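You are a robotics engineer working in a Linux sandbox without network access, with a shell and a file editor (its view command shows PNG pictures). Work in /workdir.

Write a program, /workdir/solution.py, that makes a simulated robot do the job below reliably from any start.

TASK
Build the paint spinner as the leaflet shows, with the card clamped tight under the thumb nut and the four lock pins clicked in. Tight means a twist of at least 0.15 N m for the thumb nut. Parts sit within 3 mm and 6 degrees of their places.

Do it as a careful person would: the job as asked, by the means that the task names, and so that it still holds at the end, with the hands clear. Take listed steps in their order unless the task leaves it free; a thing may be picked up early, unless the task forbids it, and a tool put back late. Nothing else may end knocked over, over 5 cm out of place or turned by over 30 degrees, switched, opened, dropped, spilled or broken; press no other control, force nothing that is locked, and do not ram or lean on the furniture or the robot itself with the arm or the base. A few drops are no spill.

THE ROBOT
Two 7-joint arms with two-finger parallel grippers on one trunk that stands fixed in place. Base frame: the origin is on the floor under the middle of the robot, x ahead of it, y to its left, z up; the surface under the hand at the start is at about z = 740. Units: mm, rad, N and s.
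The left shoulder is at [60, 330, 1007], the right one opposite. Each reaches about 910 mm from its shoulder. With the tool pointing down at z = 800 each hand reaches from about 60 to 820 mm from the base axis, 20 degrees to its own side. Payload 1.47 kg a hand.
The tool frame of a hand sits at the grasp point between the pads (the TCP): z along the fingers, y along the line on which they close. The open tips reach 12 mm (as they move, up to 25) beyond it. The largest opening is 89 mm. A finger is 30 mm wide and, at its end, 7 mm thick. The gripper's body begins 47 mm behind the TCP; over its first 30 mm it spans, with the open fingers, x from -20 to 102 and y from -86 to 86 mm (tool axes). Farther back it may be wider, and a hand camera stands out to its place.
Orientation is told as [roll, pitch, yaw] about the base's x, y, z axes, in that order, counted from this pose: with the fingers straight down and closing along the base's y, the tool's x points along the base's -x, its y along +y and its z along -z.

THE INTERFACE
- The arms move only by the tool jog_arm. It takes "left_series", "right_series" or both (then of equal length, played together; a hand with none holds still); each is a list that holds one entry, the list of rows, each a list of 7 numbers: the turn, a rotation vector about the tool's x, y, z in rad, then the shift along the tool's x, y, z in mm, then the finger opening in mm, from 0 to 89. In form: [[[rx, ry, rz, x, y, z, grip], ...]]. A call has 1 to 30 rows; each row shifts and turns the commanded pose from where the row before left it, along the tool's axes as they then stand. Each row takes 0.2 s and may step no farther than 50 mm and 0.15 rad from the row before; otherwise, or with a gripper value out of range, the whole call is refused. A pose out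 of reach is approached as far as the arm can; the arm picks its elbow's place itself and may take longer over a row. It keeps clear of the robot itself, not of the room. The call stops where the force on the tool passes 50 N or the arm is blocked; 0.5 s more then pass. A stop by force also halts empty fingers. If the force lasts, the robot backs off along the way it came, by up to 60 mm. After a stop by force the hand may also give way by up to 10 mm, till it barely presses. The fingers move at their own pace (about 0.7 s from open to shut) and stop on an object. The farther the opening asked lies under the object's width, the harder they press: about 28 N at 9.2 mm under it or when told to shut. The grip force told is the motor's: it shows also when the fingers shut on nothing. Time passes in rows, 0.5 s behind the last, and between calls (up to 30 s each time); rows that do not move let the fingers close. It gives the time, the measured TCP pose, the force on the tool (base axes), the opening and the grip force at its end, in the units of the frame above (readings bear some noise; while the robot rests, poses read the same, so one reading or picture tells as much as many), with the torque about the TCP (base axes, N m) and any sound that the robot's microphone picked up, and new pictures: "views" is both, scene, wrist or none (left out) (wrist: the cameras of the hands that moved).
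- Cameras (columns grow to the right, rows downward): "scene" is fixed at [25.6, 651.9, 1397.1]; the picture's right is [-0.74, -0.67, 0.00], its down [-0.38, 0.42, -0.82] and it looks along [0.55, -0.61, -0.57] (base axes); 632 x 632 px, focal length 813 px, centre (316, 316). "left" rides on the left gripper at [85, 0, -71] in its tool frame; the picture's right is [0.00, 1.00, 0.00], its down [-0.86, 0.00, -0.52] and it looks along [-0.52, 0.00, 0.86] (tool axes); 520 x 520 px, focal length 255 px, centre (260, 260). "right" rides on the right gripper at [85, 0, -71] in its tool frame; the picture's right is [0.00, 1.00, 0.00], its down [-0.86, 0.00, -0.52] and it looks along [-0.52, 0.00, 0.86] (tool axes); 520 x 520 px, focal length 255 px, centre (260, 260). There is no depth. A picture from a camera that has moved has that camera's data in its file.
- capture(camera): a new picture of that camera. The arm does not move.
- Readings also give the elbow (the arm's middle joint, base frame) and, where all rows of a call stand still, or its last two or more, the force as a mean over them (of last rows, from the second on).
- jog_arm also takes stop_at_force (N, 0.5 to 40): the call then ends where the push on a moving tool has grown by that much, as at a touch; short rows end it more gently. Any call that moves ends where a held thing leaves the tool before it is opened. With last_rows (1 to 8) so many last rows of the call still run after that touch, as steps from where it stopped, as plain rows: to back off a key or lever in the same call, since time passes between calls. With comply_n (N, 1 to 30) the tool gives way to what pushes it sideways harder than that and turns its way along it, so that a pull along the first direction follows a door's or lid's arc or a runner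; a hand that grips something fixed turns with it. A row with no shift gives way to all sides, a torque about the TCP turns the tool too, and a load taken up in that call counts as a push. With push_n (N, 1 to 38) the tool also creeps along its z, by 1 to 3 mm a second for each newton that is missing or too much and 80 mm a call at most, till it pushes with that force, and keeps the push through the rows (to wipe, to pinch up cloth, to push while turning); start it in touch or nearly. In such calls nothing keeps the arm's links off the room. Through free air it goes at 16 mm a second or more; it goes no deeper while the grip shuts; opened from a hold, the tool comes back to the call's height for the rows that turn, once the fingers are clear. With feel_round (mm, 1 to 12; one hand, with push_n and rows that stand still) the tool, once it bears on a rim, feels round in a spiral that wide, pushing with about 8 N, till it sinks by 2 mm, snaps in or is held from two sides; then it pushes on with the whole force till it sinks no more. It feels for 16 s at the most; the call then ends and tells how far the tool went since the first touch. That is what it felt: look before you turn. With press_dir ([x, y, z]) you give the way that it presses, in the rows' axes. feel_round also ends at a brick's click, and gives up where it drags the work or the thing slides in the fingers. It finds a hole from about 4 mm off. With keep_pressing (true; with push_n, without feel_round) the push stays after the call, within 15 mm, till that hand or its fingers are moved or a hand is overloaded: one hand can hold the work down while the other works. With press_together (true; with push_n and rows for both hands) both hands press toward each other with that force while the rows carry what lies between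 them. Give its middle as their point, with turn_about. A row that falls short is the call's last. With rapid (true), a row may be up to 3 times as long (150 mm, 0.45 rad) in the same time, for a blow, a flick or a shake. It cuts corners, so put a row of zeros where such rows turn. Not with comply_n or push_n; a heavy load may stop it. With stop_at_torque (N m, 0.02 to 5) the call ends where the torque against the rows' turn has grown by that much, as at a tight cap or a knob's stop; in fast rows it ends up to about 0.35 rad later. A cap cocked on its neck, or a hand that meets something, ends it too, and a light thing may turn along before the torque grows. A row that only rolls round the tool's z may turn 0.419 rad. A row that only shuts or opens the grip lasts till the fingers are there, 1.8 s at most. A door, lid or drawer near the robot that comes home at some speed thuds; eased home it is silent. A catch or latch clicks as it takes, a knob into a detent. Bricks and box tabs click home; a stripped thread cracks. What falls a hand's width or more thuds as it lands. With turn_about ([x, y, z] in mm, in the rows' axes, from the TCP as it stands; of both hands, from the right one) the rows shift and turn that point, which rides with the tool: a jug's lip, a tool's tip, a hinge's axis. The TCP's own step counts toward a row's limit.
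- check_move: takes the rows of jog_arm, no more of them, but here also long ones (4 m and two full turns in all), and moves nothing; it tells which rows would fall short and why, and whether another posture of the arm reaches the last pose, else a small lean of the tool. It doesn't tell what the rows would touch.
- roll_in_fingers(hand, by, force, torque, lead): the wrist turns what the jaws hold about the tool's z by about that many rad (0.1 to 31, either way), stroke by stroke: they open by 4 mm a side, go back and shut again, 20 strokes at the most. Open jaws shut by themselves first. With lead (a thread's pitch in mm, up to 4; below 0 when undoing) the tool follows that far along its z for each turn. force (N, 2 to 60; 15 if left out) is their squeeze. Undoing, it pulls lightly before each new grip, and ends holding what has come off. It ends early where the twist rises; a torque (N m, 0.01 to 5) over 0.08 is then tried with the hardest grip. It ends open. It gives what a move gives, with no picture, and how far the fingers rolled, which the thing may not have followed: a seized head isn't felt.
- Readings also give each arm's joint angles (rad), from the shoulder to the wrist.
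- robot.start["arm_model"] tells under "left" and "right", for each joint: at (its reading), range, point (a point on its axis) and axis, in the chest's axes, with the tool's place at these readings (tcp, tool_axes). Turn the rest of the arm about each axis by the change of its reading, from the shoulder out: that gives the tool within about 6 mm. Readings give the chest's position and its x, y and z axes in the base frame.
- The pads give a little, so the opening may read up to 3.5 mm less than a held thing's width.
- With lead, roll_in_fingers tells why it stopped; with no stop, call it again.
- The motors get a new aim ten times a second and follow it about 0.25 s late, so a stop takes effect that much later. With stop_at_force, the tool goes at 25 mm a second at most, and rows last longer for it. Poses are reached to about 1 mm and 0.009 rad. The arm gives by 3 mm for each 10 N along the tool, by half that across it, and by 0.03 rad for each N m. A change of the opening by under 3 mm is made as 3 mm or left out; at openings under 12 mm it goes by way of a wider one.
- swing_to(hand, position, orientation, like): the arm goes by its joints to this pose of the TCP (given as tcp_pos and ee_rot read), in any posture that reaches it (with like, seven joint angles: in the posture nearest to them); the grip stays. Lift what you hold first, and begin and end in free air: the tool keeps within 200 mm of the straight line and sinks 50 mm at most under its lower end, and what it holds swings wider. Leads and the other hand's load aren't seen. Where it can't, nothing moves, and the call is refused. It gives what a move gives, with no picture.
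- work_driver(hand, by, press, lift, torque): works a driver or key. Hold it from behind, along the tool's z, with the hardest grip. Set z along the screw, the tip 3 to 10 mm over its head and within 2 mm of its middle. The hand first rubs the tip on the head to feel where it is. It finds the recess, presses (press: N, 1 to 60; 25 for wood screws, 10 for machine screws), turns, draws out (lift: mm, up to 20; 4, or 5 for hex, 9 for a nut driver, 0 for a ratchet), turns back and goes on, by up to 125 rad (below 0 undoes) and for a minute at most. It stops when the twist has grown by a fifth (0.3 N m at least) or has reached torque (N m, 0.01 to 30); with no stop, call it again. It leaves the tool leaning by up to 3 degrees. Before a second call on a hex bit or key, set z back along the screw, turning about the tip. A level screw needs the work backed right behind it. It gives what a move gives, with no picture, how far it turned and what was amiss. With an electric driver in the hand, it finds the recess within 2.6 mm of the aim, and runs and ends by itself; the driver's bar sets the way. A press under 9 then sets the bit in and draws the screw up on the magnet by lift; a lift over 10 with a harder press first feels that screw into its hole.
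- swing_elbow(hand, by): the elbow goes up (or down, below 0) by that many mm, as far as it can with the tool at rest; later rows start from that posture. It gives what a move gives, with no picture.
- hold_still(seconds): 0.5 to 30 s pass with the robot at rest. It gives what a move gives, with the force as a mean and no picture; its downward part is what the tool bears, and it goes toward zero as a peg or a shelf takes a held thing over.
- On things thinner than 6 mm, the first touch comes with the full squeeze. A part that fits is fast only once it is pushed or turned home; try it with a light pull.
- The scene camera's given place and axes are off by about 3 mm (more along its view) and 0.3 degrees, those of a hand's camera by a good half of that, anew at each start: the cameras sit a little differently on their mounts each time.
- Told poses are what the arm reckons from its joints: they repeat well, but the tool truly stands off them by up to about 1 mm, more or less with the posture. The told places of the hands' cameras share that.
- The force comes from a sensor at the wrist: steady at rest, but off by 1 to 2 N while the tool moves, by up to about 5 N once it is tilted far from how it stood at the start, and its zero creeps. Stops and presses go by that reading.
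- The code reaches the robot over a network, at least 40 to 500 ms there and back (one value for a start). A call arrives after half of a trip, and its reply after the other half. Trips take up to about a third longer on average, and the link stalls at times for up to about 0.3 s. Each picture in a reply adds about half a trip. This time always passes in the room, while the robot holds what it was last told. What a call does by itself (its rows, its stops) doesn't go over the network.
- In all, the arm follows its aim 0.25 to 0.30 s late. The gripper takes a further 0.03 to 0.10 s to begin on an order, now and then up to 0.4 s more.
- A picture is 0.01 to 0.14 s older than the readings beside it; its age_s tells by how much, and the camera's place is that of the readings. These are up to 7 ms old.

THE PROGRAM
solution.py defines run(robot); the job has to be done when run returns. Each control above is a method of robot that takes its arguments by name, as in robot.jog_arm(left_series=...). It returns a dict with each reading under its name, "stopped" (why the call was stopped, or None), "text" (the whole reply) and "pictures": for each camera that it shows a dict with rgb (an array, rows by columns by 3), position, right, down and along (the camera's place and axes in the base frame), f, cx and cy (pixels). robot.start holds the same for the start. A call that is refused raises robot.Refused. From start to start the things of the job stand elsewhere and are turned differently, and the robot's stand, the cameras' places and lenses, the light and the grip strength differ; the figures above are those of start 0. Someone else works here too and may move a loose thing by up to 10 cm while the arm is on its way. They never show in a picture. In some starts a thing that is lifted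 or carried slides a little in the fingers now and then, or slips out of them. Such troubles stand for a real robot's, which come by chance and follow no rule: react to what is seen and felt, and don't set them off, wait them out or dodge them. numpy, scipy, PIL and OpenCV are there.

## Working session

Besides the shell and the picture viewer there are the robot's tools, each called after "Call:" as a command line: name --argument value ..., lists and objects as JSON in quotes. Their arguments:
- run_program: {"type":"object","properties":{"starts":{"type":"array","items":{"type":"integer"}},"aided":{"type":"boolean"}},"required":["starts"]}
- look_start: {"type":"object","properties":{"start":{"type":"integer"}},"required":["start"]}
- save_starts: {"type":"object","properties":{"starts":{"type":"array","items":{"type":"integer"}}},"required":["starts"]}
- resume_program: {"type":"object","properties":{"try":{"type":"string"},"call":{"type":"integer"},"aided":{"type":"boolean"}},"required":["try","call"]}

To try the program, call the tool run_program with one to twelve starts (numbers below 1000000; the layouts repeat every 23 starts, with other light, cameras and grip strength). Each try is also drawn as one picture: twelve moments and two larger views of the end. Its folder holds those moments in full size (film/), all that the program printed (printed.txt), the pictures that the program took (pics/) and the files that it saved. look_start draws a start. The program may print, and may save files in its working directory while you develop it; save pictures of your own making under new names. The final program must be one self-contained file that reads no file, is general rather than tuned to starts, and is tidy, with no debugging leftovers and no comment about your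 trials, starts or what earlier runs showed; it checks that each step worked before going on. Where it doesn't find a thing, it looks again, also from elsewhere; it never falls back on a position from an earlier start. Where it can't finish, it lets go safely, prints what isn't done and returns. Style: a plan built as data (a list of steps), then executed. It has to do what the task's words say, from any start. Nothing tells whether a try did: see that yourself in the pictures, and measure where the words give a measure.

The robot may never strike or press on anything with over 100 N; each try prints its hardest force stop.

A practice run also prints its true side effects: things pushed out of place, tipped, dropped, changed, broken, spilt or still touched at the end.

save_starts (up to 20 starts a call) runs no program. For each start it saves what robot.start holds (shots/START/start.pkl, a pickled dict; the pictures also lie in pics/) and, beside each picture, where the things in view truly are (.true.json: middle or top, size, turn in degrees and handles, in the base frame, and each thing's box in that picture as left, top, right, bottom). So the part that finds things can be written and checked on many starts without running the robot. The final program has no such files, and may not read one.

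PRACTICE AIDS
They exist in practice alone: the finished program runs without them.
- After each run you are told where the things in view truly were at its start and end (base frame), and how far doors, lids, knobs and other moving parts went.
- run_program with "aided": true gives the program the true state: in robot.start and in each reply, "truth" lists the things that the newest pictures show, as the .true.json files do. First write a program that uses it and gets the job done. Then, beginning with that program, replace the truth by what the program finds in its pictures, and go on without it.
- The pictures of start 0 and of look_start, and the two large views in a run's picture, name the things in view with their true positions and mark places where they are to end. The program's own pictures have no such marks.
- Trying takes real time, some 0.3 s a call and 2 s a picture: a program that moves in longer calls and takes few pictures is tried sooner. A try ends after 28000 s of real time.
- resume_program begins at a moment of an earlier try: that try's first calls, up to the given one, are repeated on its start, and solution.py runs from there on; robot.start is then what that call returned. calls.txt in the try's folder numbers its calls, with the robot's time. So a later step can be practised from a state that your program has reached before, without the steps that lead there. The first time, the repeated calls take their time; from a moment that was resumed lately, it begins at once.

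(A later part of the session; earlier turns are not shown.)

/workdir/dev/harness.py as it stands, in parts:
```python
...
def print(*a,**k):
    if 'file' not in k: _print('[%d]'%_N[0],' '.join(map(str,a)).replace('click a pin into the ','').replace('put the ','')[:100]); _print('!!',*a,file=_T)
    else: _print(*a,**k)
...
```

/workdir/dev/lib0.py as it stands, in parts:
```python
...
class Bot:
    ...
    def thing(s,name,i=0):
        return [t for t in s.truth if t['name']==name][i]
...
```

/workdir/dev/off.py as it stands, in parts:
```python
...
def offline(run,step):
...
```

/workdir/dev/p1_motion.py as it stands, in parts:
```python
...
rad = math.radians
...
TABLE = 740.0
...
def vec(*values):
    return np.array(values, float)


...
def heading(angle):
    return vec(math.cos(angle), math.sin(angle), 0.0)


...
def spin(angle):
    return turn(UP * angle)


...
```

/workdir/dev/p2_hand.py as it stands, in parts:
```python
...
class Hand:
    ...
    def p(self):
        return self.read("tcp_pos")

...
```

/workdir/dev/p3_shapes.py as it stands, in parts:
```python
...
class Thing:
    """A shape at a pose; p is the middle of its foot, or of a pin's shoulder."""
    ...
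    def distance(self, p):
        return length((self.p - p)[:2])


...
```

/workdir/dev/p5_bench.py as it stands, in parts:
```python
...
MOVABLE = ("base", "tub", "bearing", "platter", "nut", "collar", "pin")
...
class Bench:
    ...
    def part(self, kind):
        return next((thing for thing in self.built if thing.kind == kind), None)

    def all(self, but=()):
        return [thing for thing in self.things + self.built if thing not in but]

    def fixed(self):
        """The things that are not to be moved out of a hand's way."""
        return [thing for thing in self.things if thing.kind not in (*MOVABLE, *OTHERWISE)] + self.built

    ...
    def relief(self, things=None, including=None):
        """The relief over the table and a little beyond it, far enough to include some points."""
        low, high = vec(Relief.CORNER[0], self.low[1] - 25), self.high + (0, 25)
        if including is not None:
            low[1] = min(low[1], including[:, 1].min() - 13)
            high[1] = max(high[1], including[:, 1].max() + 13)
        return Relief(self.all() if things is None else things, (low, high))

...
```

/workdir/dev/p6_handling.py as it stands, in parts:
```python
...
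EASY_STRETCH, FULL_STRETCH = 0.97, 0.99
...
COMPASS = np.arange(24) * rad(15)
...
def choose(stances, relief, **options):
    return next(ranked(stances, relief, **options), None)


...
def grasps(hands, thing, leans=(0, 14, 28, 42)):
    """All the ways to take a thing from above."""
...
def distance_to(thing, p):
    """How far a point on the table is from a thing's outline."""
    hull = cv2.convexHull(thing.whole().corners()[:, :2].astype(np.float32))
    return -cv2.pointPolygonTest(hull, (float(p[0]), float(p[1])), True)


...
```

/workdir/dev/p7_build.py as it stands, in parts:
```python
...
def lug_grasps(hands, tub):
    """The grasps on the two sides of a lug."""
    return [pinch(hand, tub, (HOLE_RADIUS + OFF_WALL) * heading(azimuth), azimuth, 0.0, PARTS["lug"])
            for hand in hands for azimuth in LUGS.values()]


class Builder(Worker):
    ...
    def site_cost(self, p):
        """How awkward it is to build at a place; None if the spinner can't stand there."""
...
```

```bash
cd /workdir && cat dev/p3_shapes.py; ls dev; ls runs/060_start113 runs/060_start113/pics 2>/dev/null | head -30; cat dev/mk.py
```

```text
# ---------------------------------------------------------------- shapes

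def circle(radius, count=36, x=0.0):
    angles = 2 * math.pi * np.arange(count) / count
    radius = radius * 3 / (2 + math.cos(math.pi / count) ** 2)
    return np.c_[x + radius * np.cos(angles), radius * np.sin(angles)]


def oblong(x0, x1, y0, y1):
    return np.array([[x1, y1], [x0, y1], [x0, y0], [x1, y0]], float)


def prism(outline, z0, z1):
    """The corners of a convex solid."""
    return np.vstack([np.c_[outline, np.full(len(outline), z)] for z in (z0, z1)])


def box(x0, x1, y0, y1, z0, z1):
    return prism(oblong(x0, x1, y0, y1), z0, z1)


def ring(outer, inner, z0, z1):
    """A plate with a hole, as convex solids."""
    return [prism(np.array([outer[i - 1], outer[i], inner[i], inner[i - 1]]), z0, z1)
            for i in range(len(outer))]


def square(half, count):
    points = circle(1.0, count)
    return half * points / np.abs(points).max(axis=1, keepdims=True)


def lugs(z0, z1):
    half = np.array([[90.9, 0], [90.9, 4.9], [85.4, 11], [81, 11], [64, 11], [64, 4.9]], float)
    outer = np.vstack([half, [[64, 0]], half[:0:-1] * (1, -1)])
    lug = ring(outer, circle(3.25, 12, HOLE_RADIUS), z0, z1)
    return [solid @ spin(rad(angle)).T for angle in (45, 135, 225, 315) for solid in lug]


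def on_edge(solids, radius, thickness):
    """The solids of a disc, stood on its rim with its axis along x."""
    return [(solid - thickness / 2 * UP) @ turn(vec(0, QUARTER, 0)).T + radius * UP for solid in solids]


def fingertips(opening):
    """The ends of both fingers in the tool frame, as the hand's camera sees them."""
    end, gap = tip_reach(opening) - 1.1, opening / 2 + 0.2

    def plate(half, top, corner, y0, y1):
        edge = [(half, end - 26), (half, top - corner), (half - 0.3 * corner, top - 0.3 * corner),
                (half - corner, top)]
        return np.array([(s * x, y, z) for x, z in edge for s in (1, -1) for y in (y0, y1)])

    finger = [plate(15.2, end, 2.5, gap + 1.8, gap + 7.1), plate(14.7, end - 0.9, 2.9, gap, gap + 1.8),
              box(-8, 8.6, gap + 3, gap + 13, end - 26, end - 9.7)]
    return [solid * (1, s, 1) for solid in finger for s in (1, -1)]


def gripper_boxes(opening):
    """The gripper with its camera and wrist in the tool frame, as x, y and z ranges."""
    end, gap = tip_reach(opening), opening / 2
    finger = [(-15, 15, gap, gap + 7, end - 42, end),
              (-8, 8, gap, gap + 13, end - 42, end - 7),
              (-18, 18, gap, gap + 22, end - 54, end - 36),
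              (-18, 18, 8, gap + 36, -50, end - 52),
              (-20, 20, 8, 52 + 0.4 * opening, -80, end - 60)]
    boxes = finger + [(x0, x1, -y1, -y0, z0, z1) for x0, x1, y0, y1, z0, z1 in finger]
    return np.array(boxes + [(-30, 30, -50, 50, -85, -47), (-38, 38, -54, 54, -150, -70),
                             (-58, 0, -17, 17, -125, -82), (30, 80, -10, 10, -140, -85),
                             (72, 112, -17, 17, -102, -64), (-48, 48, -48, 48, -330, -140)], float)


@functools.lru_cache(maxsize=None)
def gripper_points(opening):
    """Points all over the gripper's surface, in the tool frame."""
    faces = []
    for ranges in gripper_boxes(opening):
        ticks = [np.linspace(a, b, math.ceil((b - a) / 6) + 1) for a, b in ranges.reshape(3, 2)]
        grid = np.stack(np.meshgrid(*ticks), axis=-1)
        outside = np.ones(grid.shape[:3], bool)
        outside[1:-1, 1:-1, 1:-1] = False
        faces.append(grid[outside])
    return np.vstack(faces)


class Shape:
    """Convex solids of one colour; period is the turn after which they look the same.

    bulk are the solids that take up room, where these are not just those that show in the colour;
    rough is how far the true outline strays from the solids'.
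    """

    def __init__(self, colour, solids, period=None, bulk=(), rough=0.0):
        self.colour, self.period, self.rough = colour, period, rough
        self.corners = np.vstack(solids)
        cuts = np.cumsum([0] + [len(solid) for solid in solids])
        self.solids = [slice(a, b) for a, b in zip(cuts, cuts[1:])]
        self.top = self.corners[:, 2].max()
        self.middle = (self.corners[:, 2].min() + self.top) / 2
        self.radius = np.hypot(*self.corners[:, :2].T).max()
        self.whole = Shape(colour, bulk) if bulk else self


COLLAR_RADIUS, HOLE_RADIUS = 66.2, 80.9
PIN_HEAD, PIN_SHANK = 11.3, 10.0
PIN = [prism(circle(6.55, 16), -PIN_HEAD, 0),
       np.vstack([prism(circle(2.45, 12), 0, 8.6), prism(circle(1.8, 12), 8.6, PIN_SHANK)])]
SPINDLE = prism(circle(4, 12), 34, 56)
BEARING = [prism(circle(12, 24), 0, 10)]
BEARING_TOP = ring(circle(11.7, 24), circle(4.3, 24), 9.5, 10)
BEARING_UPPER_RIM = ring(circle(12, 24), circle(11.5, 24), 0, 10)[10:16]
NUT = [prism(circle(15.4, 24), 0.5, 14.5)]
SHAPES = {
    "leaflet": Shape("pale", [np.vstack([box(-96, -94, -210, 210, 0, 1),
                                         box(38, 40, -210, 210, 264, 265)])], 2 * math.pi,
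                     [box(-97 + 9.6 * i, 97, -210, 210, 0, 19 * (i + 1)) for i in range(14)]),
    "tub": Shape("teal", ring(circle(66.05, 48), circle(63, 48), 0, 30) + lugs(24, 30) +
                 ring(circle(65, 24), square(19, 24), 0, 4.5), QUARTER),
    "collar": Shape("yellow", ring(circle(COLLAR_RADIUS, 48), circle(62.8, 48), 5.5, 38.7) +
                    lugs(5.5, 9.3) + ring(circle(63, 48), circle(59.6, 48), 0, 7), QUARTER),
    "card": Shape("white", ring(circle(51.5), circle(6.3), 0, 1.2)),
    "base": Shape("pale", [np.vstack([prism(circle(59.6), 13, 13.2), prism(circle(50.3), 14, 22)]),
                           prism(circle(18, 12), 22, 34)],
                  bulk=[np.vstack([prism(circle(60), 0, 13.2), prism(circle(50.3), 14, 22)]),
                        box(-18, 18, -18, 18, 22, 34), SPINDLE]),
    "platter": Shape("black", [prism(circle(49.6), 14.6, 16.6)],
                     bulk=[prism(circle(10, 12), 0, 15), prism(circle(49.6), 14.6, 16.6),
                           prism(circle(6, 12), 16, 34)]),
    "pin holder": Shape("wood", [box(-72.3, 72.3, -19.5, 19.5, 0, 16)], math.pi),
    "platter rest": Shape("wood", [prism(circle(34.6), 0, 8.2), prism(circle(3, 8), 8, 18)]),
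    "card rest": Shape("wood", [prism(circle(39), 0, 18)]),
    "nut": Shape("red", NUT, rough=0.8),
    "nut on edge": Shape("red", on_edge(NUT, 15.7, 15), math.pi, rough=0.8),
    "pin": Shape("blue", [solid @ turn(vec(0, QUARTER, 0)).T for solid in PIN], 2 * math.pi),
    "standing pin": Shape("blue", [solid + PIN_HEAD * UP for solid in PIN]),
    "bearing": Shape("pale", BEARING_TOP, bulk=BEARING),
    "bearing on edge": Shape("grey", on_edge(BEARING_UPPER_RIM, 12, 10), math.pi, on_edge(BEARING, 12, 10)),
    "bearing from close by": Shape("grey", BEARING_TOP),
    "boss": Shape("grey", [np.vstack([box(-18, 18, -18, 18, 32, 32), box(-16, 16, -16, 16, 34, 34)])],
                  QUARTER),
}


class Thing:
    """A shape at a pose; p is the middle of its foot, or of a pin's shoulder."""

    def __init__(self, kind, p, rot=None, shape=None):
        self.kind, self.shape = kind, shape or SHAPES[kind]
        self.p = np.array(p, float)
        self.rot = np.eye(3) if rot is None else rot
        self.quality = 0.0

    @property
    def yaw(self):
        return azimuth_of(self.rot[:, 0])

    @property
    def tilt(self):
        return math.acos(min(1.0, self.rot[2, 2]))

    def at(self, p, rot=None):
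        return Thing(self.kind, p, self.rot if rot is None else rot, self.shape)

    def whole(self):
        return Thing(self.kind, self.p, self.rot, self.shape.whole)

    def corners(self):
        return self.shape.corners @ self.rot.T + self.p

    def distance(self, p):
        return length((self.p - p)[:2])


def gripper_at(p, rot, opening, own=False):
    """A gripper as a thing that hides others; its own camera sees only the fingers."""
    boxes = gripper_boxes(opening)[:10 if own else None]
    return Thing("gripper", p, rot, Shape("dark", [box(*ranges) for ranges in boxes]))
_e.py
_t.py
_v.py
ba.py
chk.sh
ds.py
e1.py
e10.py
e11.py
e12.py
e13.py
e14.py
e15.py
e2.py
e3.py
e4.py
e5.py
e6.py
e7.py
e8.py
e9.py
ed.py
grid.py
harness.py
lib0.py
mk.py
mk.sh
mk_mask.py
model0.py
mont.py
off.py
ov.py
p1_motion.py
p2_hand.py
p3_shapes.py
p4_vision.py
p5_bench.py
p6_handling.py
p7_build.py
showlog.py
t_audit.py
t_audit2.py
t_ba1.py
t_ba2.py
t_bear.py
t_bear2.py
t_boss.py
t_cal.py
t_cam.py
t_cam2.py
t_chk.py
t_col.py
t_depth.py
t_dist.py
t_edge.py
t_edge2.py
t_el2.py
t_elbow.py
t_fing.py
t_fing2.py
t_fs.py
t_kin.py
t_load.py
t_mis.py
t_mis2.py
t_mis3.py
t_mis4.py
t_nut.py
t_off.py
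t_pin.py
t_pin2.py
t_pin3.py
t_pins.py
t_red.py
t_ref.py
t_ring.py
t_ring2.py
t_room.py
t_site.py
t_site2.py
t_slide.py
t_slip.py
t_slips.py
t_slips2.py
t_slips3.py
t_snap.py
t_stand.py
t_stand2.py
t_stand3.py
t_sur.py
t_sweep.py
t_tilt.py
t_tilt0.py
t_v.py
tt.sh
vt.py
x1.py
x10.py
x2.py
x3.py
x4.py
x5.py
x6.py
x7.py
x8.py
x9.py
x_drop.py
x_edge.py
x_flip.py
x_probe.py
x_rig.py
x_stand.py
runs/060_start113:
calls.txt
film.png
printed.txt
solution.py
#!/usr/bin/env python3
"""mk.py [--final] [--last N] [--resume RUN STEP] [--exp file]"""
import sys,pickle,base64,zlib,glob,ast
a=sys.argv[1:]; D='/workdir/dev/'
src=''.join(open(f).read() for f in sorted(glob.glob(D+'p[0-9]_*.py')))
if '--final' not in a:
    first,last,state=0,99,''
    if '--last' in a: last=int(a[a.index('--last')+1])
    if '--resume' in a:
        i=a.index('--resume'); first=int(a[i+2]); S=pickle.load(open(f'/workdir/runs/{a[i+1]}/log.pkl','rb'))['states'][first]
        state=base64.b64encode(zlib.compress(pickle.dumps(S))).decode(); print('resume',a[i+1],'call',S['call'])
    src+=f'\nFIRST,LAST,STATE={first},{last},{state!r}\n'+open(D+'harness.py').read()
    if '--exp' in a: src+=open(D+a[a.index('--exp')+1]).read()
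ast.parse(src); open('/workdir/solution.py','w').write(src); print(len(src.split('\n')),'lines')
```

```bash
cd /workdir && sed -n 1,215p dev/p7_build.py
```

```text
# ---------------------------------------------------------------- building the spinner

SITE_RADIUS = 105.0
THREAD_LEAD, NUT_DOWN = 1.75, 62.2
STROKE = 5.4
LOOSE, TIGHT_ENOUGH, TIGHT = 0.07, 0.175, 0.2
OFF_WALL = 8.0
HARDEST_PUSH = 44.0
HAND_OVER = vec(490, 0, 915)
LUGS = {"far left": rad(45), "far right": rad(-45), "near left": rad(135), "near right": rad(-135)}
PIN_PROBES = [np.zeros(3), *(1.8 * heading(rad(angle)) for angle in (90, 0, -90, 180))]
OPPOSITE = dict(zip(LUGS, reversed(LUGS)))


def card_grasps(hands, card):
    """Flat grasps with one finger under the card's edge where it stands out from its rest."""
    part, dip, stances = PARTS["card"], rad(34), []
    for hand, toward, sign in itertools.product(hands, COMPASS, (1, -1)):
        rot, way = flat_axes(toward, dip, sign), heading(toward)
        edge = card.p - 51.5 * way - UP
        p = (edge + rot[:, 2] * (15.5 - tip_reach(part.opening)) +
             (math.sin(dip) * way + math.cos(dip) * UP) * part.opening / 2)
        stances.append(Stance(hand, p, rot, part.opening, 15 * hand.outward * way[1], -22 * way))
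    return stances


def brake_stances(hands, card):
    """Flat poses in which a shut fingertip bears on the card near its edge."""
    dip, stances = rad(16), []
    for hand, toward, sign in itertools.product(hands, COMPASS, (1, -1)):
        rot, way = flat_axes(toward, dip, sign), heading(toward)
        p = (card.p + 1.2 * UP - 44.5 * way - rot[:, 2] * tip_reach(0) +
             (math.sin(dip) * way + math.cos(dip) * UP) * 6.5)
        if hand.outward * way[1] < -0.5:
            stances.append(Stance(hand, p, rot, 0, 15 * hand.outward * way[1], 12 * UP - 30 * way))
    return stances


def lug_grasps(hands, tub):
    """The grasps on the two sides of a lug."""
    return [pinch(hand, tub, (HOLE_RADIUS + OFF_WALL) * heading(azimuth), azimuth, 0.0, PARTS["lug"])
            for hand in hands for azimuth in LUGS.values()]


class Builder(Worker):
    """The steps of the job."""

    def __init__(self, robot):
        super().__init__(robot)
        self.site = None

    def seat_of(self, kind, turned=0.0):
        """A part where it belongs on the spinner."""
        tub = self.bench.part("tub") or self.bench.part("base")
        middle = tub if kind == "collar" else self.bench.part("base")
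        return Thing(kind, vec(*middle.p[:2], TABLE + PARTS[kind].seat), spin(tub.yaw + turned))

    def watch_spinner(self, hand):
        """Looks at the spinner, and at the load if there is one."""
        other = hand.other
        view = hand.look().behind([gripper_at(other.p, other.rot, other.opening)], grow=4)
        if hand.load:
            self.check_load(hand, view)
        if not self.bench.follow_spinner(view):
            raise Trouble("the spinner is not to be seen")
        return view

    def confirm(self, view, goal):
        """Checks that a view shows a part at its goal, and counts it to the spinner."""
        seen = fit([view], goal, (3, 3, 2, 0.03, 0.03, 0.05), (8, 5, 3, 2, 2))
        if seen.quality < 0.35:
            raise Trouble(f"the {goal.kind} is not to be seen on the spinner")
        sideways, upward = seen.distance(goal.p), abs(seen.p[2] - goal.p[2])
        if (sideways > 3 or upward > max(4, 0.35 * PARTS[goal.kind].entry) or seen.tilt > rad(4)
                or goal.kind == "collar" and abs(wrap(seen.yaw - goal.yaw)) > rad(1.8)):
            self.bench.things.append(seen)
            raise Trouble(f"the {goal.kind} does not sit right")
        level = fit([view], goal.at(vec(*seen.p[:2], goal.p[2])), reaches=(3, 2, 2))
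        self.bench.built.append(level)

    # ---- getting ready

    def survey(self):
        for hand in self.hands:
            hand.move(*outlook(hand, *OUTLOOKS[0]))
        views = []
        for hand in self.hands:
            hand.align_camera([outlook(hand, 640, y, 1020, 28) for y in (340, 260)])
            for place in OUTLOOKS[::-1]:
                hand.move(*outlook(hand, *place))
                views.append(hand.look())
        self.bench.low, self.bench.high = table_extent(views)
        leaflet = find_leaflet(views, self.bench.on_table)
        if leaflet is None:
            raise Trouble("the leaflet is not to be seen")
        self.bench.things = [leaflet]
        self.bench.review(views)
        for kind in ("pin holder", "card", "base"):
            self.find(kind)

    def site_cost(self, p):
        """How awkward it is to build at a place; None if the spinner can't stand there."""
        stretch = max(hand.chain.stretch(p + vec(lug, lug * hand.outward, 100), FINGERS_DOWN)
                      for hand in self.hands for lug in (0, 63))
        edge = p[0] - self.bench.low[0]
        if stretch > FULL_STRETCH or edge < 66:
            return None
        cost = strain(stretch) + 0.1 * abs(p[1]) + 0.6 * max(0.0, 100 - edge)
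        for thing in self.bench.things:
            gap = distance_to(thing, p)
            if thing.kind in MOVABLE:
                cost += 20 * (gap < SITE_RADIUS and thing.kind != "base")
            elif thing.kind in ("card", "leaflet"):
                lugs_gap = min(distance_to(thing, p + HOLE_RADIUS * heading(a)) for a in LUGS.values())
                if gap < 78 or lugs_gap < 20:
                    return None
                cost += max(0.0, 100 - gap)
            elif gap < 64:
                return None
            else:
                cost += 0.5 * max(0.0, 72 - gap)
        return cost

    def best_site(self):
        """The place for the spinner that both hands reach and that needs least clearing."""
        places = [vec(x, y, TABLE) for x in range(440, 700, 5) for y in range(-260, 261, 10)]
        sites = [(cost, p) for p in places if (cost := self.site_cost(p)) is not None]
        if not sites:
            raise Trouble("there is no room to build")
        return min(sites, key=lambda site: site[0])[1]

    def choose_site(self):
        """Settles on a site after a closer look at what stands round it."""
        site = self.best_site()
        hand = self.hands[int(site[1] < 0)]
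        self.park(hand.other)
        self.travel(hand, site + vec(-110, 0, 150), tool_axes(0.0))
        self.bench.measure_around(hand.look(), Thing("base", site))
        self.site = self.best_site()

    def is_in_the_way(self, thing, site, margin):
        """Whether a thing lies on the site, or where the spinner will keep the hands from it."""
        gap, height = distance_to(thing, site), min(90.0, PARTS[thing.kind].seat + 35)
        if not margin < gap < 260:
            return gap <= margin
        spinner = Thing("spinner", site, shape=Shape("dark", [prism(circle(margin - 18), 0, height)]))
        fixed, stances = self.bench.fixed(), grasps(self.hands, thing)
        return (not choose(stances, self.bench.relief([spinner, *fixed]), stretch=EASY_STRETCH)
                and choose(stances, self.bench.relief(fixed)) is not None)

    def clear_site(self, but):
        base = self.bench.part("base")
        site, margin = (base.p, SITE_RADIUS - 12) if base else (self.site, SITE_RADIUS)
        self.keep_free = [Thing("site", site, shape=Shape("dark", [prism(circle(135), 0, 90)]))]
        for thing in sorted(self.bench.things, key=lambda thing: -thing.shape.whole.top):
            if (thing.kind in MOVABLE and thing.kind != but and thing in self.bench.things
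                    and self.is_in_the_way(thing, site, margin)):
                self.set_aside(thing)

    # ---- the parts, bottom up

    def place_base(self):
        self.clear_site(but="base")
        hand = self.take(self.find("base"))
        stances = placings(hand, "base", self.site, step=QUARTER)
        base = self.set_down(hand, choose(stances, self.bench.relief()))
        self.sight(hand, base)
        if base.distance(self.site) > 8:
            raise Trouble("the base is not on its place")
        self.bench.things.remove(base)
        self.bench.built.append(base)

    def seat(self, kind):
        """Puts a part that is held from above on the spinner."""
        if kind == "tub":
            self.clear_site(but="tub")
        hand = self.take_for(self.find(kind), grasps if kind in RINGS else upright_grasps, self.hands)
        part, goal = PARTS[kind], self.seat_of(kind)
        stance = choose(placings(hand, kind, goal.p, goal.yaw, step=goal.shape.period or rad(15), lift=60),
                        self.bench.relief(self.bench.things))
        if not stance:
            raise Trouble(f"the {hand.side} hand can't bring the {kind} to the spinner")
        turned = stance.goal.yaw - goal.yaw
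        aside = 2 * level_part(stance.goal.p - stance.p) if goal.shape.period else np.zeros(3)
        self.travel(hand, stance.p + aside + (part.entry + 45) * UP, stance.rot)
        self.watch_spinner(hand)
        p, rot = hand.pose_for(self.seat_of(kind, turned))
        self.travel(hand, p + (part.entry + 45) * UP, rot)
        hand.move(p + (part.entry + 8) * UP, pace=15.0)
        self.check_load(hand, hand.look())
        self.lower_in(hand, self.seat_of(kind, turned), part.entry, min(3.5, part.entry / 2))
        self.let_go(hand, 45 * UP)
        view = hand.look() if goal.shape.period else self.watch_spinner(hand)
        if kind == "nut":
            self.check_thread(view)
        self.confirm(view, self.seat_of(kind, turned))

    def check_thread(self, view):
        """Turns the nut over if it has slid right down the stud: it only takes one way up."""
        down = Thing("nut", vec(*self.seat_of("nut").p[:2], TABLE + NUT_DOWN))
        nut = fit([view], down, reaches=(8, 5, 3, 2, 2))
        if nut.quality > 0.35 and nut.distance(down.p) < 2.5:
            self.bench.things.append(nut)
            self.turn_over(nut)
            raise Trouble("the nut's thread did not take")

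    def take_card(self, hand):
        card = self.find("card")
        self.inspect(hand, card)
        stance = self.make_way(card_grasps([hand], card), but=[card, *self.bench.of("card rest")])
        hand.grip = stance.opening
        self.travel(hand, stance.p + stance.way_in + 12 * UP, stance.rot)
        hand.move(stance.p + stance.way_in, pace=4.0, stop_at_force=4.0)
```

```bash
cd /workdir && sed -n 215,468p dev/p7_build.py
```

```text
        hand.move(stance.p + stance.way_in, pace=4.0, stop_at_force=4.0)
        hand.settle(stance.p + stance.way_in, stance.rot)
        seen = fit([hand.look()], card, (30, 30, 2, 0, 0, 0), (12, 6, 3, 2))
        if seen.quality < 0.3 or seen.distance(card.p) > 10:
            raise Trouble("the card is not where it was")
        for raised in (0.0, 0.5, 1.0):
            hand.move(stance.p + raised * UP, pace=3.0, stop_at_force=3.0)
            if length(hand.p - stance.p) < 7:
                break
        else:
            hand.move(stance.p + stance.way_in, pace=3.0)
            raise Trouble("the fingers met something at the card")
        hand.set_grip(0)
        start, rot = hand.aim, hand.aim_rot
        level = unit(np.cross(rot[:, 2], UP))
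        hand.play([(start + 28 * t * UP, turn(level * rad(16) * t) @ rot) for t in np.linspace(0.1, 1, 10)])
        hand.shift(50 * UP)
        hand.move(hand.aim + 12 * UP + 25 * level_part(rot[:, 2]), turn(level * rad(8)) @ hand.aim_rot)
        hand.load, hand.load_width = card_in_fingers(rot), 0.0
        self.bench.things.remove(card)

    def place_card(self):
        """One hand threads the card on the stud while the other's camera guides it."""
        hand = next((hand for hand in self.hands if hand.load), None)
        if hand is None:
            card = self.find("card")
            hand = self.make_way(card_grasps(self.hands, card), but=[card, *self.bench.of("card rest")]).hand
            self.take_card(hand)
        viewer, goal = hand.other, self.seat_of("card")
        stances = []
        for toward, sign in itertools.product(COMPASS, (1, -1)):
            rot = flat_axes(toward, rad(10), sign)
            if rot[2] @ hand.load.rot[:, 2] > 0 and hand.outward * math.sin(toward) < -0.5:
                stances.append(Stance(hand, goal.p - rot @ hand.load.p, rot, 13,
                                      15 * hand.outward * math.sin(toward), 40 * UP))
        stance = self.make_way(stances, but=self.bench.built)
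        way = unit(level_part(stance.rot[:, 2]))
        rot = tool_axes(azimuth_of(-way), rad(25))
        self.park(viewer)
        self.travel(hand, stance.p - 110 * way + 45 * UP, stance.rot)
        viewer.grip = 0.0
        self.travel(viewer, vec(*goal.p[:2], TABLE + 240) + 45 * way - rot @ viewer.mount, rot)
        view = self.watch_spinner(viewer)
        platter = fit([view.behind([hand.held()])], self.bench.part("platter"))
        goal.p[:2] = platter.p[:2]
        hand.move(goal.p - stance.rot @ hand.load.p + 45 * UP)
        for _ in range(2):
            hand.settle(goal.p - stance.rot @ hand.load.p + 26 * UP, stance.rot)
            view = viewer.look().behind([gripper_at(hand.p, hand.rot, 0)], grow=5)
            seen = fit([view], hand.held(), (6, 6, 3, 0.05, 0.05, 0.05), (16, 8, 4, 2, 2))
            if seen.quality < 0.4:
                hand.load = None
                raise Trouble("the card is not in the fingers")
            hand.hold(seen)
        self.lower_in(hand, goal.at(goal.p + 6 * UP, stance.rot @ hand.load.rot), 13.0, 8.0, force=2.0)
        hand.shift(4 * UP, pace=2.0)
        self.let_go(hand, -30 * way, pace=2.5)
        hand.shift(-20 * way + 40 * UP)
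        self.confirm(viewer.look(), goal)

    def watch_nut(self, hand):
        """Measures the nut on the stud, and gives it."""
        view, nut = self.watch_spinner(hand), self.bench.part("nut")
        height = fit([view], nut, (0.3, 0.3, 8, 0, 0, 0), (12, 6, 3, 2)).p[2]
        height = next((end for end in (TABLE + NUT_DOWN, TABLE + PARTS["nut"].seat)
                       if abs(end - height) < 3.5), height)
        seen = fit([view], nut.at(vec(*nut.p[:2], height)), reaches=(4, 2, 2))
        if seen.quality < 0.35:
            raise Trouble("the nut is not to be seen on the stud")
        nut.p = seen.p
        return nut

    def tighten_nut(self):
        """One hand keeps the platter from spinning while the other screws the nut down."""
        brake = self.make_way(brake_stances(self.hands, self.bench.part("card")), but=self.bench.built)
        holder, turner = brake.hand, brake.hand.other
        self.park(turner)
        holder.grip, turner.grip = 0.0, 40.0
        self.travel(holder, brake.p + brake.way_in, brake.rot)
        self.travel(turner, self.bench.part("nut").p + 60 * UP, tool_axes(0.0))
        card = self.bench.part("card")
        brake.p = brake.p - card.p
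        nut = self.watch_nut(turner)
        brake.p = brake.p + card.p
        holder.move(brake.p + brake.way_in)
        holder.move(brake.p + 5 * UP, pace=6.0, stop_at_force=4.0)
        twist = 0.0
        for push in (9.0, 11.0, 13.0, 15.0):
            if twist < LOOSE:
                self.run_down(turner, brake, nut)
            if twist < TIGHT:
                twist = max(twist, self.pull_tight(turner, brake, nut, push))
        holder.shift(brake.way_in)
        turner.shift(45 * UP)
        if self.watch_nut(turner).p[2] > TABLE + NUT_DOWN or twist < TIGHT_ENOUGH:
            raise Trouble("the nut is not tight")

    @staticmethod
    def grip_nut(turner, brake):
        """Takes hold of the nut, then sets the brake lightly on the card."""
        if abs(turner.set_grip(0) - PARTS["nut"].width) > 2.5:
            raise Trouble("the fingers missed the nut")
        brake.hand.shift(-10 * UP, pace=1.0, stop_at_force=2.0)

    def run_down(self, turner, brake, nut):
        """Turns the nut stroke by stroke till it bears on the card."""
        sense = np.sign(turner.chain.axes[6] @ turner.chain.tool[:, 2])
        turner.roll(-sense * turner.joints[6] - STROKE / 2)
        home = turner.aim_rot
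        for _ in range(16):
            turner.settle(nut.p + (3 + tip_reach(32)) * UP, home, within=0.5)
            self.grip_nut(turner, brake)
            brake.hand.shift(-2 * UP)
            sink = min(THREAD_LEAD * STROKE / (2 * math.pi), nut.p[2] - TABLE - NUT_DOWN)
            stopped = turner.roll(STROKE, sink, stop_at_torque=0.08)
            turned = rotvec_of(home.T @ turner.rot)[2] % (2 * math.pi) if stopped else STROKE
            nut.p[2] -= sink * turned / STROKE
            brake.hand.move(brake.p + 5 * UP)
            turner.set_grip(40)
            turner.roll(-turned)
            if stopped:
                return

    def pull_tight(self, turner, brake, nut, push):
        """Turns the nut on in small steps against a firm brake; gives the twist that it reached."""
        sense = np.sign(turner.chain.axes[6] @ turner.chain.tool[:, 2])
        across = wrap(azimuth_of(turner.aim_rot[:, 1]) - azimuth_of(brake.rot[:, 2]) - 0.25, math.pi)
        turner.roll(wrap(across + sense * turner.joints[6], math.pi) - sense * turner.joints[6])
        middle = nut.p + (3 + tip_reach(32)) * UP
        turner.settle(middle, turner.aim_rot)
        turner.rest(1.0)
        slack = turner.read("wrist_torque")[2]
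        self.grip_nut(turner, brake)
        turner.shift(-3 * UP)
        brake.hand.press(push)
        twists = [0.0]
        while len(twists) < (14 if max(twists) > LOOSE else 7) and min(twists[-2:]) < TIGHT:
            turner.roll(0.08 if twists[-1] < 0.11 else 0.05)
            turner.rest()
            twists.append(turner.read("wrist_torque")[2] - slack)
        brake.hand.shift(18 * UP)
        brake.hand.take_over()
        brake.hand.move(brake.p + 5 * UP)
        turner.settle(middle, turner.aim_rot)
        turner.set_grip(40)
        return max(map(min, twists, twists[1:]))

    # ---- the lock pins

    def hole(self, lug):
        """A lug's hole, and the tool axes with which fingers fit beside the collar's wall there."""
        collar = self.bench.part("collar")
        azimuth = LUGS[lug] + wrap(collar.yaw, QUARTER)
        spared = np.clip(np.clip(azimuth, -2.05, 2.05) - azimuth, -0.3, 0.3)
        return (vec(*collar.p[:2], TABLE + PARTS["pin"].seat) + HOLE_RADIUS * heading(azimuth),
                tool_axes(azimuth + spared))

    def pin_in(self, lug):
        hole = self.hole(lug)[0]
        return next((thing for thing in self.bench.built
                     if thing.kind == "pin" and thing.distance(hole) < 10), None)

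    def fetch_pin(self, hand):
        """Takes a pin by its shank, first bringing one into the hand's reach if need be."""
        self.find("pin")
        for ways, hands in ((shank_grasps, [hand]), (grasps, self.hands)):
            stances = {stance: pin for pin in self.bench.of("pin") for stance in ways(hands, pin)}
            stance = choose(stances, self.bench.relief(self.bench.fixed()))
            if stance:
                return self.take_for(stances[stance], shank_grasps, [hand])
        pin = self.find("pin")
        self.inspect(self.hands[int(pin.p[1] < 0)], pin)
        raise Trouble("no hand can get at a pin")

    def meeting_place(self, axes):
        """Where hands with these tool axes can meet: over a free patch far from the edge, if they can."""
        pin, collar, relief = self.bench.loads()[0], self.bench.part("collar"), self.bench.relief()

        def cost(p, room):
            crosses = min(map(collar.distance, np.linspace(pin.p, p, 10))) < 85
            near_edge = max(0.0, 190 - (p[0] - self.bench.low[0]))
            return max(0.0, 70 - room) + 0.15 * pin.distance(p) + 60 * crosses + 0.6 * near_edge

        places = [(vec(x, y, HAND_OVER[2] - 50), room)
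                  for (x, y), room in self.bench.free_spots(0.0, self.keep_free)
                  if abs(y) < 250 and 440 < x < 640]
        for p, _ in sorted(places, key=lambda place: cost(*place)):
            stances = [Stance(hand, p - 20 * rot[:, 2], rot, 26, way_in=vec(-70, 0, 0) - 35 * rot[:, 2])
                       for hand, rot in axes.items()]
            if all(choose([stance], relief, stretch=0.92) for stance in stances):
                return p
        return HAND_OVER

    def pass_pin(self, giver):
        """Hands a pin over, so that the other hand holds it by its head, shank ahead."""
        taker, outward = giver.other, giver.outward * QUARTER
        axes = {giver: tool_axes(np.sign(giver.load.rot[0, 0]) * outward, rad(45), -outward),
                taker: tool_axes(0.0, rad(45), outward)}
        place = self.meeting_place(axes)
        low = place - 75 * UP - giver.aim_rot @ giver.load.p
        if giver.chain.stretch(low, giver.aim_rot) < EASY_STRETCH:
            self.travel(giver, low, giver.aim_rot)
        self.travel(giver, place - axes[giver] @ giver.load.p, axes[giver])
        self.check_load(giver, giver.look())
        pin = giver.held()

        def pose(back=0.0, aside=0.0):
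            rot = turn_between(axes[taker][:, 2], pin.rot[:, 0]) @ axes[taker]
            return pin.p + rot @ vec(OFF_WALL - aside, 0, -2.3 - tip_reach(13) - back), rot

        taker.grip = 26.0
        self.travel(taker, *pose(35, 70))
        views = [taker.look()]
        taker.move(*pose(25))
        views.append(taker.look())
        pin = fit(views, pin, (4, 4, 4, 0.03, 0.03, 0.03), (12, 6, 3, 2, 2))
        if pin.quality < 0.35:
            raise Trouble("the pin is not to be seen in the other hand")
        taker.move(*pose(12), pace=8.0)
        if taker.move(*pose(), pace=3.0, stop_at_force=4.0):
            raise Trouble("the fingers met something at the pin")
        taker.settle(*pose())
        if abs(taker.set_grip(0) - 13) > 2.5:
            taker.set_grip(26)
            taker.move(*pose(35))
            raise Trouble("the fingers missed the pin's head")
        self.let_go(giver)
        self.note_load(taker, pin)
        self.park(giver)

    def touch_lug(self, hand, lug):
        """Sets shut fingertips on a lug, or on the pin in it, ready to push."""
        hole, rot = self.hole(lug)
        offset = OFF_WALL * rot[:, 0] + tip_reach(0) * UP
        hand.grip = 22.0
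        if not hand.is_at(hole + offset + 40 * UP, rot, within=15):
            self.travel(hand, hole + offset + 40 * UP, rot)
        view, pin = self.watch_spinner(hand), self.pin_in(lug)
        top = self.hole(lug)[0]
        if pin:
            seen = fit([view], pin, (1, 1, 2, 0.02, 0.02, 0), (8, 5, 3, 2, 2))
            if seen.quality < 0.3:
                self.bench.built.remove(pin)
                raise Trouble(f"the {lug} pin is not in its hole")
            top = vec(*top[:2], pin.p[2] + PIN_HEAD)
        hand.set_grip(0)
        hand.settle(top + offset + 3 * UP, rot)
        push = Push(hand)
        if not hand.shift(-8 * UP, pace=0.5, stop_at_force=1.5):
            raise Trouble(f"the fingers missed the {lug} lug")
        return push

    def bear_down(self, push, brace, force, lowest):
        """Pushes till a force, a height or a snap, the brace keeping the tub from tipping.
```

```bash
cd /workdir && cat dev/harness.py; echo ------; cat dev/x_drop.py; echo ------; cat dev/t_site2.py; echo -----; cat dev/chk.sh; cat dev/ed.py; ls shots | head -50 | tr '\n' ' '; tail -30 runs/060_start113/calls.txt | cut -c1-200
```

```text
# ================= DEV HARNESS =================
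import pickle, base64, zlib, traceback, time as _time
np.set_printoptions(precision=2, suppress=True, linewidth=200)
_T=open('trace.txt','w'); _LOG=[]; _N=[0]; _TRUTH={}; _B=[None]; _STATES={}
_NAMES={'spinner base':'base','drip tub':'tub','thrust bearing':'bearing','spinner platter':'platter','spin card':'card','thumb nut':'nut','splash collar':'collar','lock pin':'pin'}
def tr(*a): print(*a,file=_T); _T.flush()
def _pk(t): return None if t is None else (t.kind,t.p.copy(),t.rot.copy(),t.quality)
def _un(d):
    if d is None: return None
    t=Thing(d[0],d[1],d[2]); t.quality=d[3]; return t
_call=Rig.call
def _call2(s,name,**k):
    r=_call(s,name,**k); _N[0]+=1
    new={}
    for t in r.get('truth') or []: new.setdefault(_NAMES.get(t['name'],t['name']),[]).append(t)
    _TRUTH.update(new)
    extra=[l for l in r['text'].split('\n') if l and not l.startswith(('left_','right_','time_s','chest','left joints','right joints','pictures'))]
    if name not in('capture','hold_still'):
        for h in s.hands:
            if h.side+'_series' in k or k.get('hand')==h.side:
                fr=[f.name for f in traceback.extract_stack()[:-1] if f.name not in('jog','_call2','play','<module>','run','carry_out','_carry','_run_code','move')][-3:]
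                tr('   %d %.0fs %s %s p%s w%.1f F%s T%s q%s'%(_N[0],s.reading['time_s'],h.side[0],'>'.join(fr),h.p,h.opening,h.read('force'),h.read('wrist_torque'),np.round(h.joints,1)),' | '.join(extra).replace('the force on the tool changed by as much as was asked','F').replace("the commanded pose now lies on the row's line, as far along as the tool got",'')[:120])
    return r
Rig.call=_call2
_look=Hand.look
def _look2(h):
    v=_look(h); v.tag=len(_LOG)
    _LOG.append(dict(call=_N[0],side=h.side,eye=v.eye,axes=v.axes,f=v.f,centre=v.centre,hand=(h.p,h.rot,h.opening),fits=[],truth=h.rig.reading.get('truth'),by=[f.name for f in traceback.extract_stack()[:-1]][-2:]))
    tr('  look #%d call %d %s q%s'%(v.tag,_N[0],h.side,h.joints))
    return v
Hand.look=_look2
def _err(t):
    c=_TRUTH.get(t.kind)
    if not c: return ''
    c=min(c,key=lambda c:length(t.p[:2]-c['centre'][:2]))
    m=t.p-0.65*t.rot[:,0] if t.kind=='pin' else t.p+t.rot[:,2]*t.shape.whole.top/2
    return ' err %s tilt%s'%(np.round(m-c['centre'],1),c['tilt'])+(' dyaw %.1f'%math.degrees(wrap(t.yaw-rad(c['yaw']),t.shape.period)) if t.shape.period else '')
_fit=fit
def fit(views,guess,*a,**k):
    t=_fit(views,guess,*a,**k); by=[f.name for f in traceback.extract_stack()[:-1] if f.name not in('<listcomp>','<genexpr>')][-2:]
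    if by[-1] not in('search','find_leaflet','level_or_leaning') and t.kind in SHAPES:
        for v in views:
            if hasattr(v,'tag'): _LOG[v.tag]['fits'].append((_pk(t),_pk(guess),zlib.compress(np.packbits(v.hidden).tobytes()),by[-1]))
        if by[0]!='measure_around': tr('     fit %s %s p%s moved %s turned %.1f tilt %.1f q%.2f%s'%(by[-1],t.kind,t.p,t.p-guess.p,math.degrees(angle_between(t.rot,guess.rot)),math.degrees(t.tilt),t.quality,_err(t)))
    return t
def _state(b):
    return dict(call=_N[0],things=[_pk(t) for t in b.bench.things],built=[_pk(t) for t in b.bench.built],low=b.bench.low,high=b.bench.high,site=b.site,
        hands=[dict(mount=h.mount,grip=h.grip,load=_pk(h.load),load_width=h.load_width,aim=h.aim,aim_rot=h.aim_rot) for h in b.hands],start=b._start)
_carry_out=carry_out
def carry_out(b,step):
    i=PLAN.index(step)
    if i<FIRST: return True
    if i>LAST: return True
    _STATES[i]=_state(b); t0=_time.time()
    tr('== STEP %d %s (call %d)'%(i,step.name,_N[0]))
    ok=_carry_out(b,step)
    tr('== end %d ok=%s call %d t=%.0f real %.0f'%(i,ok,_N[0],b.rig.reading['time_s'],_time.time()-t0))
    _STATES[i+1]=_state(b)
    if i==0:
        for t in b.bench.things: tr('   thing',t.kind,t.p,'yaw %.0f q%.2f'%(math.degrees(t.yaw),t.quality),_err(t))
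    if i==1: tr('   site',b.site)
    return ok
_print=print
def print(*a,**k):
    if 'file' not in k: _print('[%d]'%_N[0],' '.join(map(str,a)).replace('click a pin into the ','').replace('put the ','')[:100]); _print('!!',*a,file=_T)
    else: _print(*a,**k)
_Builder_init=Builder.__init__
def _init(b,robot):
    S=pickle.loads(zlib.decompress(base64.b64decode(STATE))) if STATE else None
    if S:
        class R:
            def __getattr__(s,n): return getattr(robot,n)
        r=R(); r.start={**S['start'],**robot.start,'pictures':S['start']['pictures']}; _Builder_init(b,r); b._start=S['start']; _N[0]=S['call']
        b.bench.things=[_un(t) for t in S['things']]; b.bench.built=[_un(t) for t in S['built']]; b.bench.low,b.bench.high,b.site=S['low'],S['high'],S['site']
        for h,d in zip(b.hands,S['hands']): h.__dict__.update(d); h.load=_un(d['load'])
        if b.site is not None: b.keep_free=[Thing("site",b.site,shape=Shape("dark",[prism(circle(135),0,90)]))]
    else:
        _Builder_init(b,robot); s=robot.start
        b._start={**{k:s[k] for k in('arm_model','chest position','chest axes')},'pictures':{h:{'position':list(s['pictures'][h]['position'])} for h in SIDES}}
    _B[0]=b
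Builder.__init__=_init
_run=run
def run(robot):
    try:
        _run(robot)
        if 'experiment' in globals(): experiment(_B[0])
    except Exception: _print(traceback.format_exc()[-900:]); tr(traceback.format_exc())
    finally:
        pickle.dump(dict(log=_LOG,states=_STATES),open('log.pkl','wb'))
        _print('calls',_N[0],'time',_B[0].rig.reading['time_s'])

_rest=Hand.rest
def _rest2(h,seconds=0.5):
    r=_rest(h,seconds)
    if traceback.extract_stack()[-2].name=='pull_tight':
        tr('      twist',h.read('wrist_torque'),'holder',h.other.read('force'),h.other.p)
    return r
Hand.rest=_rest2
_bypass=Worker.bypass
def _bypass2(s,hand,a,b):
    r=_bypass(s,hand,a,b)
    if r: tr('   bypass',hand.load.kind,np.round(a[0]),np.round(r[0][0]),np.round(b[0]),'round',np.round(s.bench.spared_by(hand.load)[0].p))
    return r
Worker.bypass=_bypass2
------

import random
_R=[None]; _TODO={'base':1,'tub':1,'bearing':1,'platter':1,'nut':1,'collar':1,'pin':0}
_follow=Hand.follow
def _follow2(h,poses):
    if _R[0] is None: _R[0]=random.Random(int(1000*_B[0].rig.reading['left_joint angles'][0]*7+SEED+h.mount[0]*1000))
    by=[f.name for f in traceback.extract_stack()]
    k=h.load.kind if h.load else None
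    if k in _TODO and _TODO[k]>0 and len(poses)>5 and by[-3] in WHO and (k!='pin' or by[-3]==_WHO[0]):
        _TODO[k]-=1
        n=_R[0].randint(5,min(len(poses),19))
        rows=h.rows_for(poses[:n])
        for r in rows[-2:]: r[6]=h.opening+12
        h.jog(rows); h.take_over(); h.shift(25*UP); h.set_grip(0)
        raise Trouble('INDUCED %s row %d/%d at %s'%(k,n,len(poses),np.round(h.p)))
    return _follow(h,poses)
Hand.follow=_follow2
WHO=('seat','set_down','pass_pin','fake'); _WHO=[None]
_need=[None]
def fake(b,lug):
    hand=b.hands[SIDES.index(lug.split()[1])]
    if _need[0]!=lug:
        _need[0]=lug; _TODO['pin']=1; _WHO[0]='pass_pin' if lug in('far left','near right') else 'fake'
    if not hand.load:
        b.pass_pin(b.fetch_pin(hand.other))
    hole,rot=b.hole(lug); axes=rot@hand.load.rot
    p,rot=hand.pose_for(Thing("pin",hole,turn_between(axes[:,0],-UP)@axes))
    b.travel(hand,p+55*UP,rot)
    b.lay_down(hand)
    if b.bench.lacking('pin'):
        b.recover()
    if b.bench.lacking('pin'):
        for h in b.hands:
            b.park(h.other); b.bench.review(b.overlook(h,OUTLOOKS))
        b.recover()
    print('pins lacking',b.bench.lacking('pin'))
PLAN[8]=Step('skip',lambda b:None,())
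for i,lug in enumerate(LUGS): PLAN[10+i]=Step('fake '+lug,fake,(lug,))
SEED=0
------
import sys; sys.path.insert(0,'/workdir/dev')
from off import *
for name in ('035_start17','035_start19','035_start18'):
    b=offline(name,1); f={t.kind:t for t in b.bench.things}; res=[]
    for x,y in itertools.product(range(440,720,5),range(-260,261,5)):
        p=vec(x,y,TABLE)
        st=max(h.chain.stretch(p+vec(l,l*h.outward,100),FINGERS_DOWN) for h in b.hands for l in (0,63))
        if st>1.02: continue
        g={k:distance_to(f[k],p) for k in ('card','pin holder','platter rest','card rest','leaflet')}
        if min(g['pin holder'],g['platter rest'],g['card rest'])<64 or g['leaflet']<100: continue
        lug=min(distance_to(f['card'],p+81*heading(a)) for a in LUGS.values())
        res.append((st,x,y,g['card'],lug,x-b.bench.low[0]))
    R=np.array(res)
    for edge in (70,62,50):
      for cg,lg in ((100,0),(76,18),(70,0)):
        S=R[(R[:,3]>=cg)&(R[:,4]>=lg)&(R[:,5]>=edge)]
        if len(S): print(name,edge,cg,lg,np.round(S[np.argmin(S[:,0])],3).tolist())
-----
cd /workdir; python3 dev/mk.py --final; awk 'length>110{print FILENAME": "FNR": "length}' solution.py; python3 - <<'EOF'
import ast,re,builtins,symtable
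s=open('/workdir/solution.py').read(); t=ast.parse(s)
names=[n.name for n in ast.walk(t) if isinstance(n,(ast.FunctionDef,ast.ClassDef))]
for n in t.body:
    if isinstance(n,ast.Assign): names+=[x.id for x in ast.walk(n.targets[0]) if isinstance(x,ast.Name)]
    if isinstance(n,(ast.Import,ast.ImportFrom)): names+= [a.asname or a.name for a in n.names]
print('unused',[n for n in set(names) if len(re.findall(r'\b'+n+r'\b',s))<2])
ns={}; exec(compile(s,'s','exec'),ns)
def walk(tb):
    for y in tb.get_symbols():
        if y.is_global() and y.is_referenced() and y.get_name() not in ns and not hasattr(builtins,y.get_name()): print('undefined',y.get_name(),tb.get_name())
    for c in tb.get_children(): walk(c)
walk(symtable.symtable(s,'s','exec'))
EOF
date
def sub(f,a,b):
    f='/workdir/dev/'+f; s=open(f).read(); assert s.count(a)==1,(f,a,s.count(a)); open(f,'w').write(s.replace(a,b))
def between(f,a,b,new):
    f='/workdir/dev/'+f; s=open(f).read(); assert s.count(a)==1,(f,a,s.count(a)); i=s.index(a); j=s.index(b,i) if b else len(s); open(f,'w').write(s[:i]+new+s[j:])
P1,P2,P3,P4,P5,P6,P7='p1_motion.py p2_hand.py p3_shapes.py p4_vision.py p5_bench.py p6_handling.py p7_build.py'.split()
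0 1 10 11 12 13 14 15 16 17 18 19 2 20 21 22 3 4 5 6 7 8 9 607 909.5 s jog_arm
608 914.3 s jog_arm
609 916.4 s swing_to
610 919.2 s jog_arm
611 920.2 s hold_still
612 920.3 s capture
613 922.1 s jog_arm
614 923.2 s hold_still
615 923.3 s capture
616 925.1 s jog_arm
617 926.2 s hold_still
618 926.2 s capture
619 928.1 s jog_arm
620 929.1 s hold_still
621 929.2 s capture
622 931.0 s jog_arm
623 932.1 s hold_still
624 932.1 s capture
625 934.0 s jog_arm
626 935.0 s hold_still
627 935.1 s capture
628 936.9 s jog_arm
629 938.0 s hold_still
630 938.0 s capture
631 939.9 s jog_arm
632 941.0 s hold_still
633 941.0 s capture
634 945.2 s jog_arm
635 948.3 s jog_arm
636 951.3 s jog_arm
```

```bash
cd /workdir && cat dev/off.py; ls runs/*/log.pkl 2>/dev/null | tail -20; grep -l "" runs/060_start113/calls.txt; head -5 runs/060_start113/calls.txt; python3 -c "print(113%23)"; ls shots/21
```

```text
"""offline builder from a saved state"""
import sys,pickle; sys.path.insert(0,'/workdir/dev')
from ds import *
ns=src('p1_motion','p2_hand','p3_shapes','p4_vision','p5_bench','p6_handling','p7_build'); globals().update(ns)
def _un(d):
    if d is None: return None
    t=Thing(d[0],d[1],d[2]); t.quality=d[3]; return t
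def offline(run,step):
    S=pickle.load(open(f'/workdir/runs/{run}/log.pkl','rb'))['states'][step]
    class R: pass
    r=R(); r.start=dict(S['start'])
    for side,h in zip(SIDES,S['hands']):
        r.start[side+'_tcp_pos']=h['aim']; r.start[side+'_ee_rot']=Rotation.from_matrix(h['aim_rot']@FINGERS_DOWN).as_euler('xyz'); r.start[side+'_grip_width']=h['grip']
    b=Builder(r)
    b.bench.things=[_un(t) for t in S['things']]; b.bench.built=[_un(t) for t in S['built']]; b.bench.low,b.bench.high,b.site=S['low'],S['high'],S['site']
    for h,d in zip(b.hands,S['hands']):
        h.__dict__.update(d); h.load=_un(d['load']); b.rig.reading[h.side+'_joint angles']=h.chain.posture(h.aim,h.aim_rot)[0]
    return b
runs/053_start88/log.pkl
runs/053_start89/log.pkl
runs/053_start90/log.pkl
runs/053_start91/log.pkl
runs/053_start92/log.pkl
runs/053_start93/log.pkl
runs/053_start94/log.pkl
runs/053_start95/log.pkl
runs/053_start96/log.pkl
runs/053_start97/log.pkl
runs/054_start94/log.pkl
runs/055_start94/log.pkl
runs/056_start94/log.pkl
runs/058_start105/log.pkl
runs/058_start106/log.pkl
runs/058_start99/log.pkl
runs/059_start102/log.pkl
runs/059_start103/log.pkl
runs/059_start104/log.pkl
runs/059_start99/log.pkl
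runs/060_start113/calls.txt
1 5.7 s jog_arm
2 11.3 s jog_arm
3 13.2 s jog_arm
4 14.3 s hold_still
5 14.3 s capture
21
pics
start.pkl
```

```bash
cd /workdir && cat > dev/t_perch.py <<'EOF'
import sys; sys.path.insert(0,'/workdir/dev')
from off import *
import glob,os
np.set_printoptions(precision=1,suppress=True)
def sites_for(b,thing):
    tub=b.bench.part("tub"); middle=vec(*tub.p[:2],TABLE)
    gaps={o:min(95.0,distance_to(o,middle)) for o in b.bench.things if o.kind in MOVABLE}
    return middle,[(cost+far,p) for far in (25,35,45,60) for way in COMPASS
        if thing.distance(p:=middle+far*heading(way))>102
        and all(distance_to(o,p)>g for o,g in gaps.items())
        and (cost:=b.site_cost(p)) is not None]
b=offline('053_start90',13)
print([(t.kind,t.p) for t in b.bench.things]); print([(t.kind,t.p) for t in b.bench.built])
for h in b.hands: h.load=None
b.bench.things=[t for t in b.bench.things if t.kind!='pin']
tub=b.bench.part('tub')
for yaw in range(0,360,30):
    pin=Thing('pin',vec(*(tub.p[:2]+(-85,-4)),762.6),spin(rad(yaw))); b.bench.things.append(pin)
    g0=choose(grasps(b.hands,pin),b.bench.relief(b.bench.fixed()))
    middle,S=sites_for(b,pin)
    res=None
    if S:
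        d=min(S,key=lambda s:s[0])[1]-middle
        for t in b.bench.built: t.p=t.p+d
        res=d,bool(choose(grasps(b.hands,pin),b.bench.relief(b.bench.fixed())))
        for t in b.bench.built: t.p=t.p-d
    st=choose(lug_grasps(b.hands,tub),b.bench.relief(),stretch=EASY_STRETCH)
    print(yaw,bool(g0),len(S),res,st and (st.hand.side,st.p))
    b.bench.things.remove(pin)
EOF
time python3 dev/t_perch.py
```

```text
[('leaflet', array([894.6, -44. , 740. ])), ('card rest', array([ 455.3, -210.3,  740. ])), ('pin holder', array([451.6, -49.4, 740. ])), ('platter rest', array([455.2, 125.9, 740. ])), ('pin', array([422.9,  60.2, 746.6]))]
[('base', array([549.9,   2.1, 740. ])), ('tub', array([549.8,   2.4, 762. ])), ('bearing', array([550.3,   2. , 774. ])), ('platter', array([549.9,   1.8, 784. ])), ('card', array([549.5,   1.8, 800.8])), ('nut', array([549.7,   1.9, 802.2])), ('collar', array([550.9,   2.5, 787. ])), ('pin', array([606. ,  64. , 796.5])), ('pin', array([611.4, -50.1, 797.1])), ('pin', array([491.2,  57.4, 796.5]))]
0 True 39 (array([35.,  0.,  0.]), True) ('left', array([609.1,  68.6, 810. ]))
30 True 39 (array([35.,  0.,  0.]), True) ('left', array([609.1,  68.6, 810. ]))
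60 False 39 (array([35.,  0.,  0.]), True) ('left', array([609.1,  68.6, 810. ]))
90 True 39 (array([35.,  0.,  0.]), True) ('left', array([609.1,  68.6, 810. ]))
120 True 39 (array([35.,  0.,  0.]), True) ('left', array([609.1,  68.6, 810. ]))
150 False 39 (array([35.,  0.,  0.]), True) ('left', array([609.1,  68.6, 810. ]))
180 True 39 (array([35.,  0.,  0.]), True) ('left', array([609.1,  68.6, 810. ]))
210 False 39 (array([35.,  0.,  0.]), True) ('left', array([609.1,  68.6, 810. ]))
240 False 39 (array([35.,  0.,  0.]), True) ('left', array([609.1,  68.6, 810. ]))
270 True 39 (array([35.,  0.,  0.]), True) ('left', array([609.1,  68.6, 810. ]))
300 True 39 (array([35.,  0.,  0.]), True) ('left', array([609.1,  68.6, 810. ]))
330 True 39 (array([35.,  0.,  0.]), True) ('left', array([609.1,  68.6, 810. ]))
real	0m3.735s
user	0m2.844s
sys	0m0.217s
```

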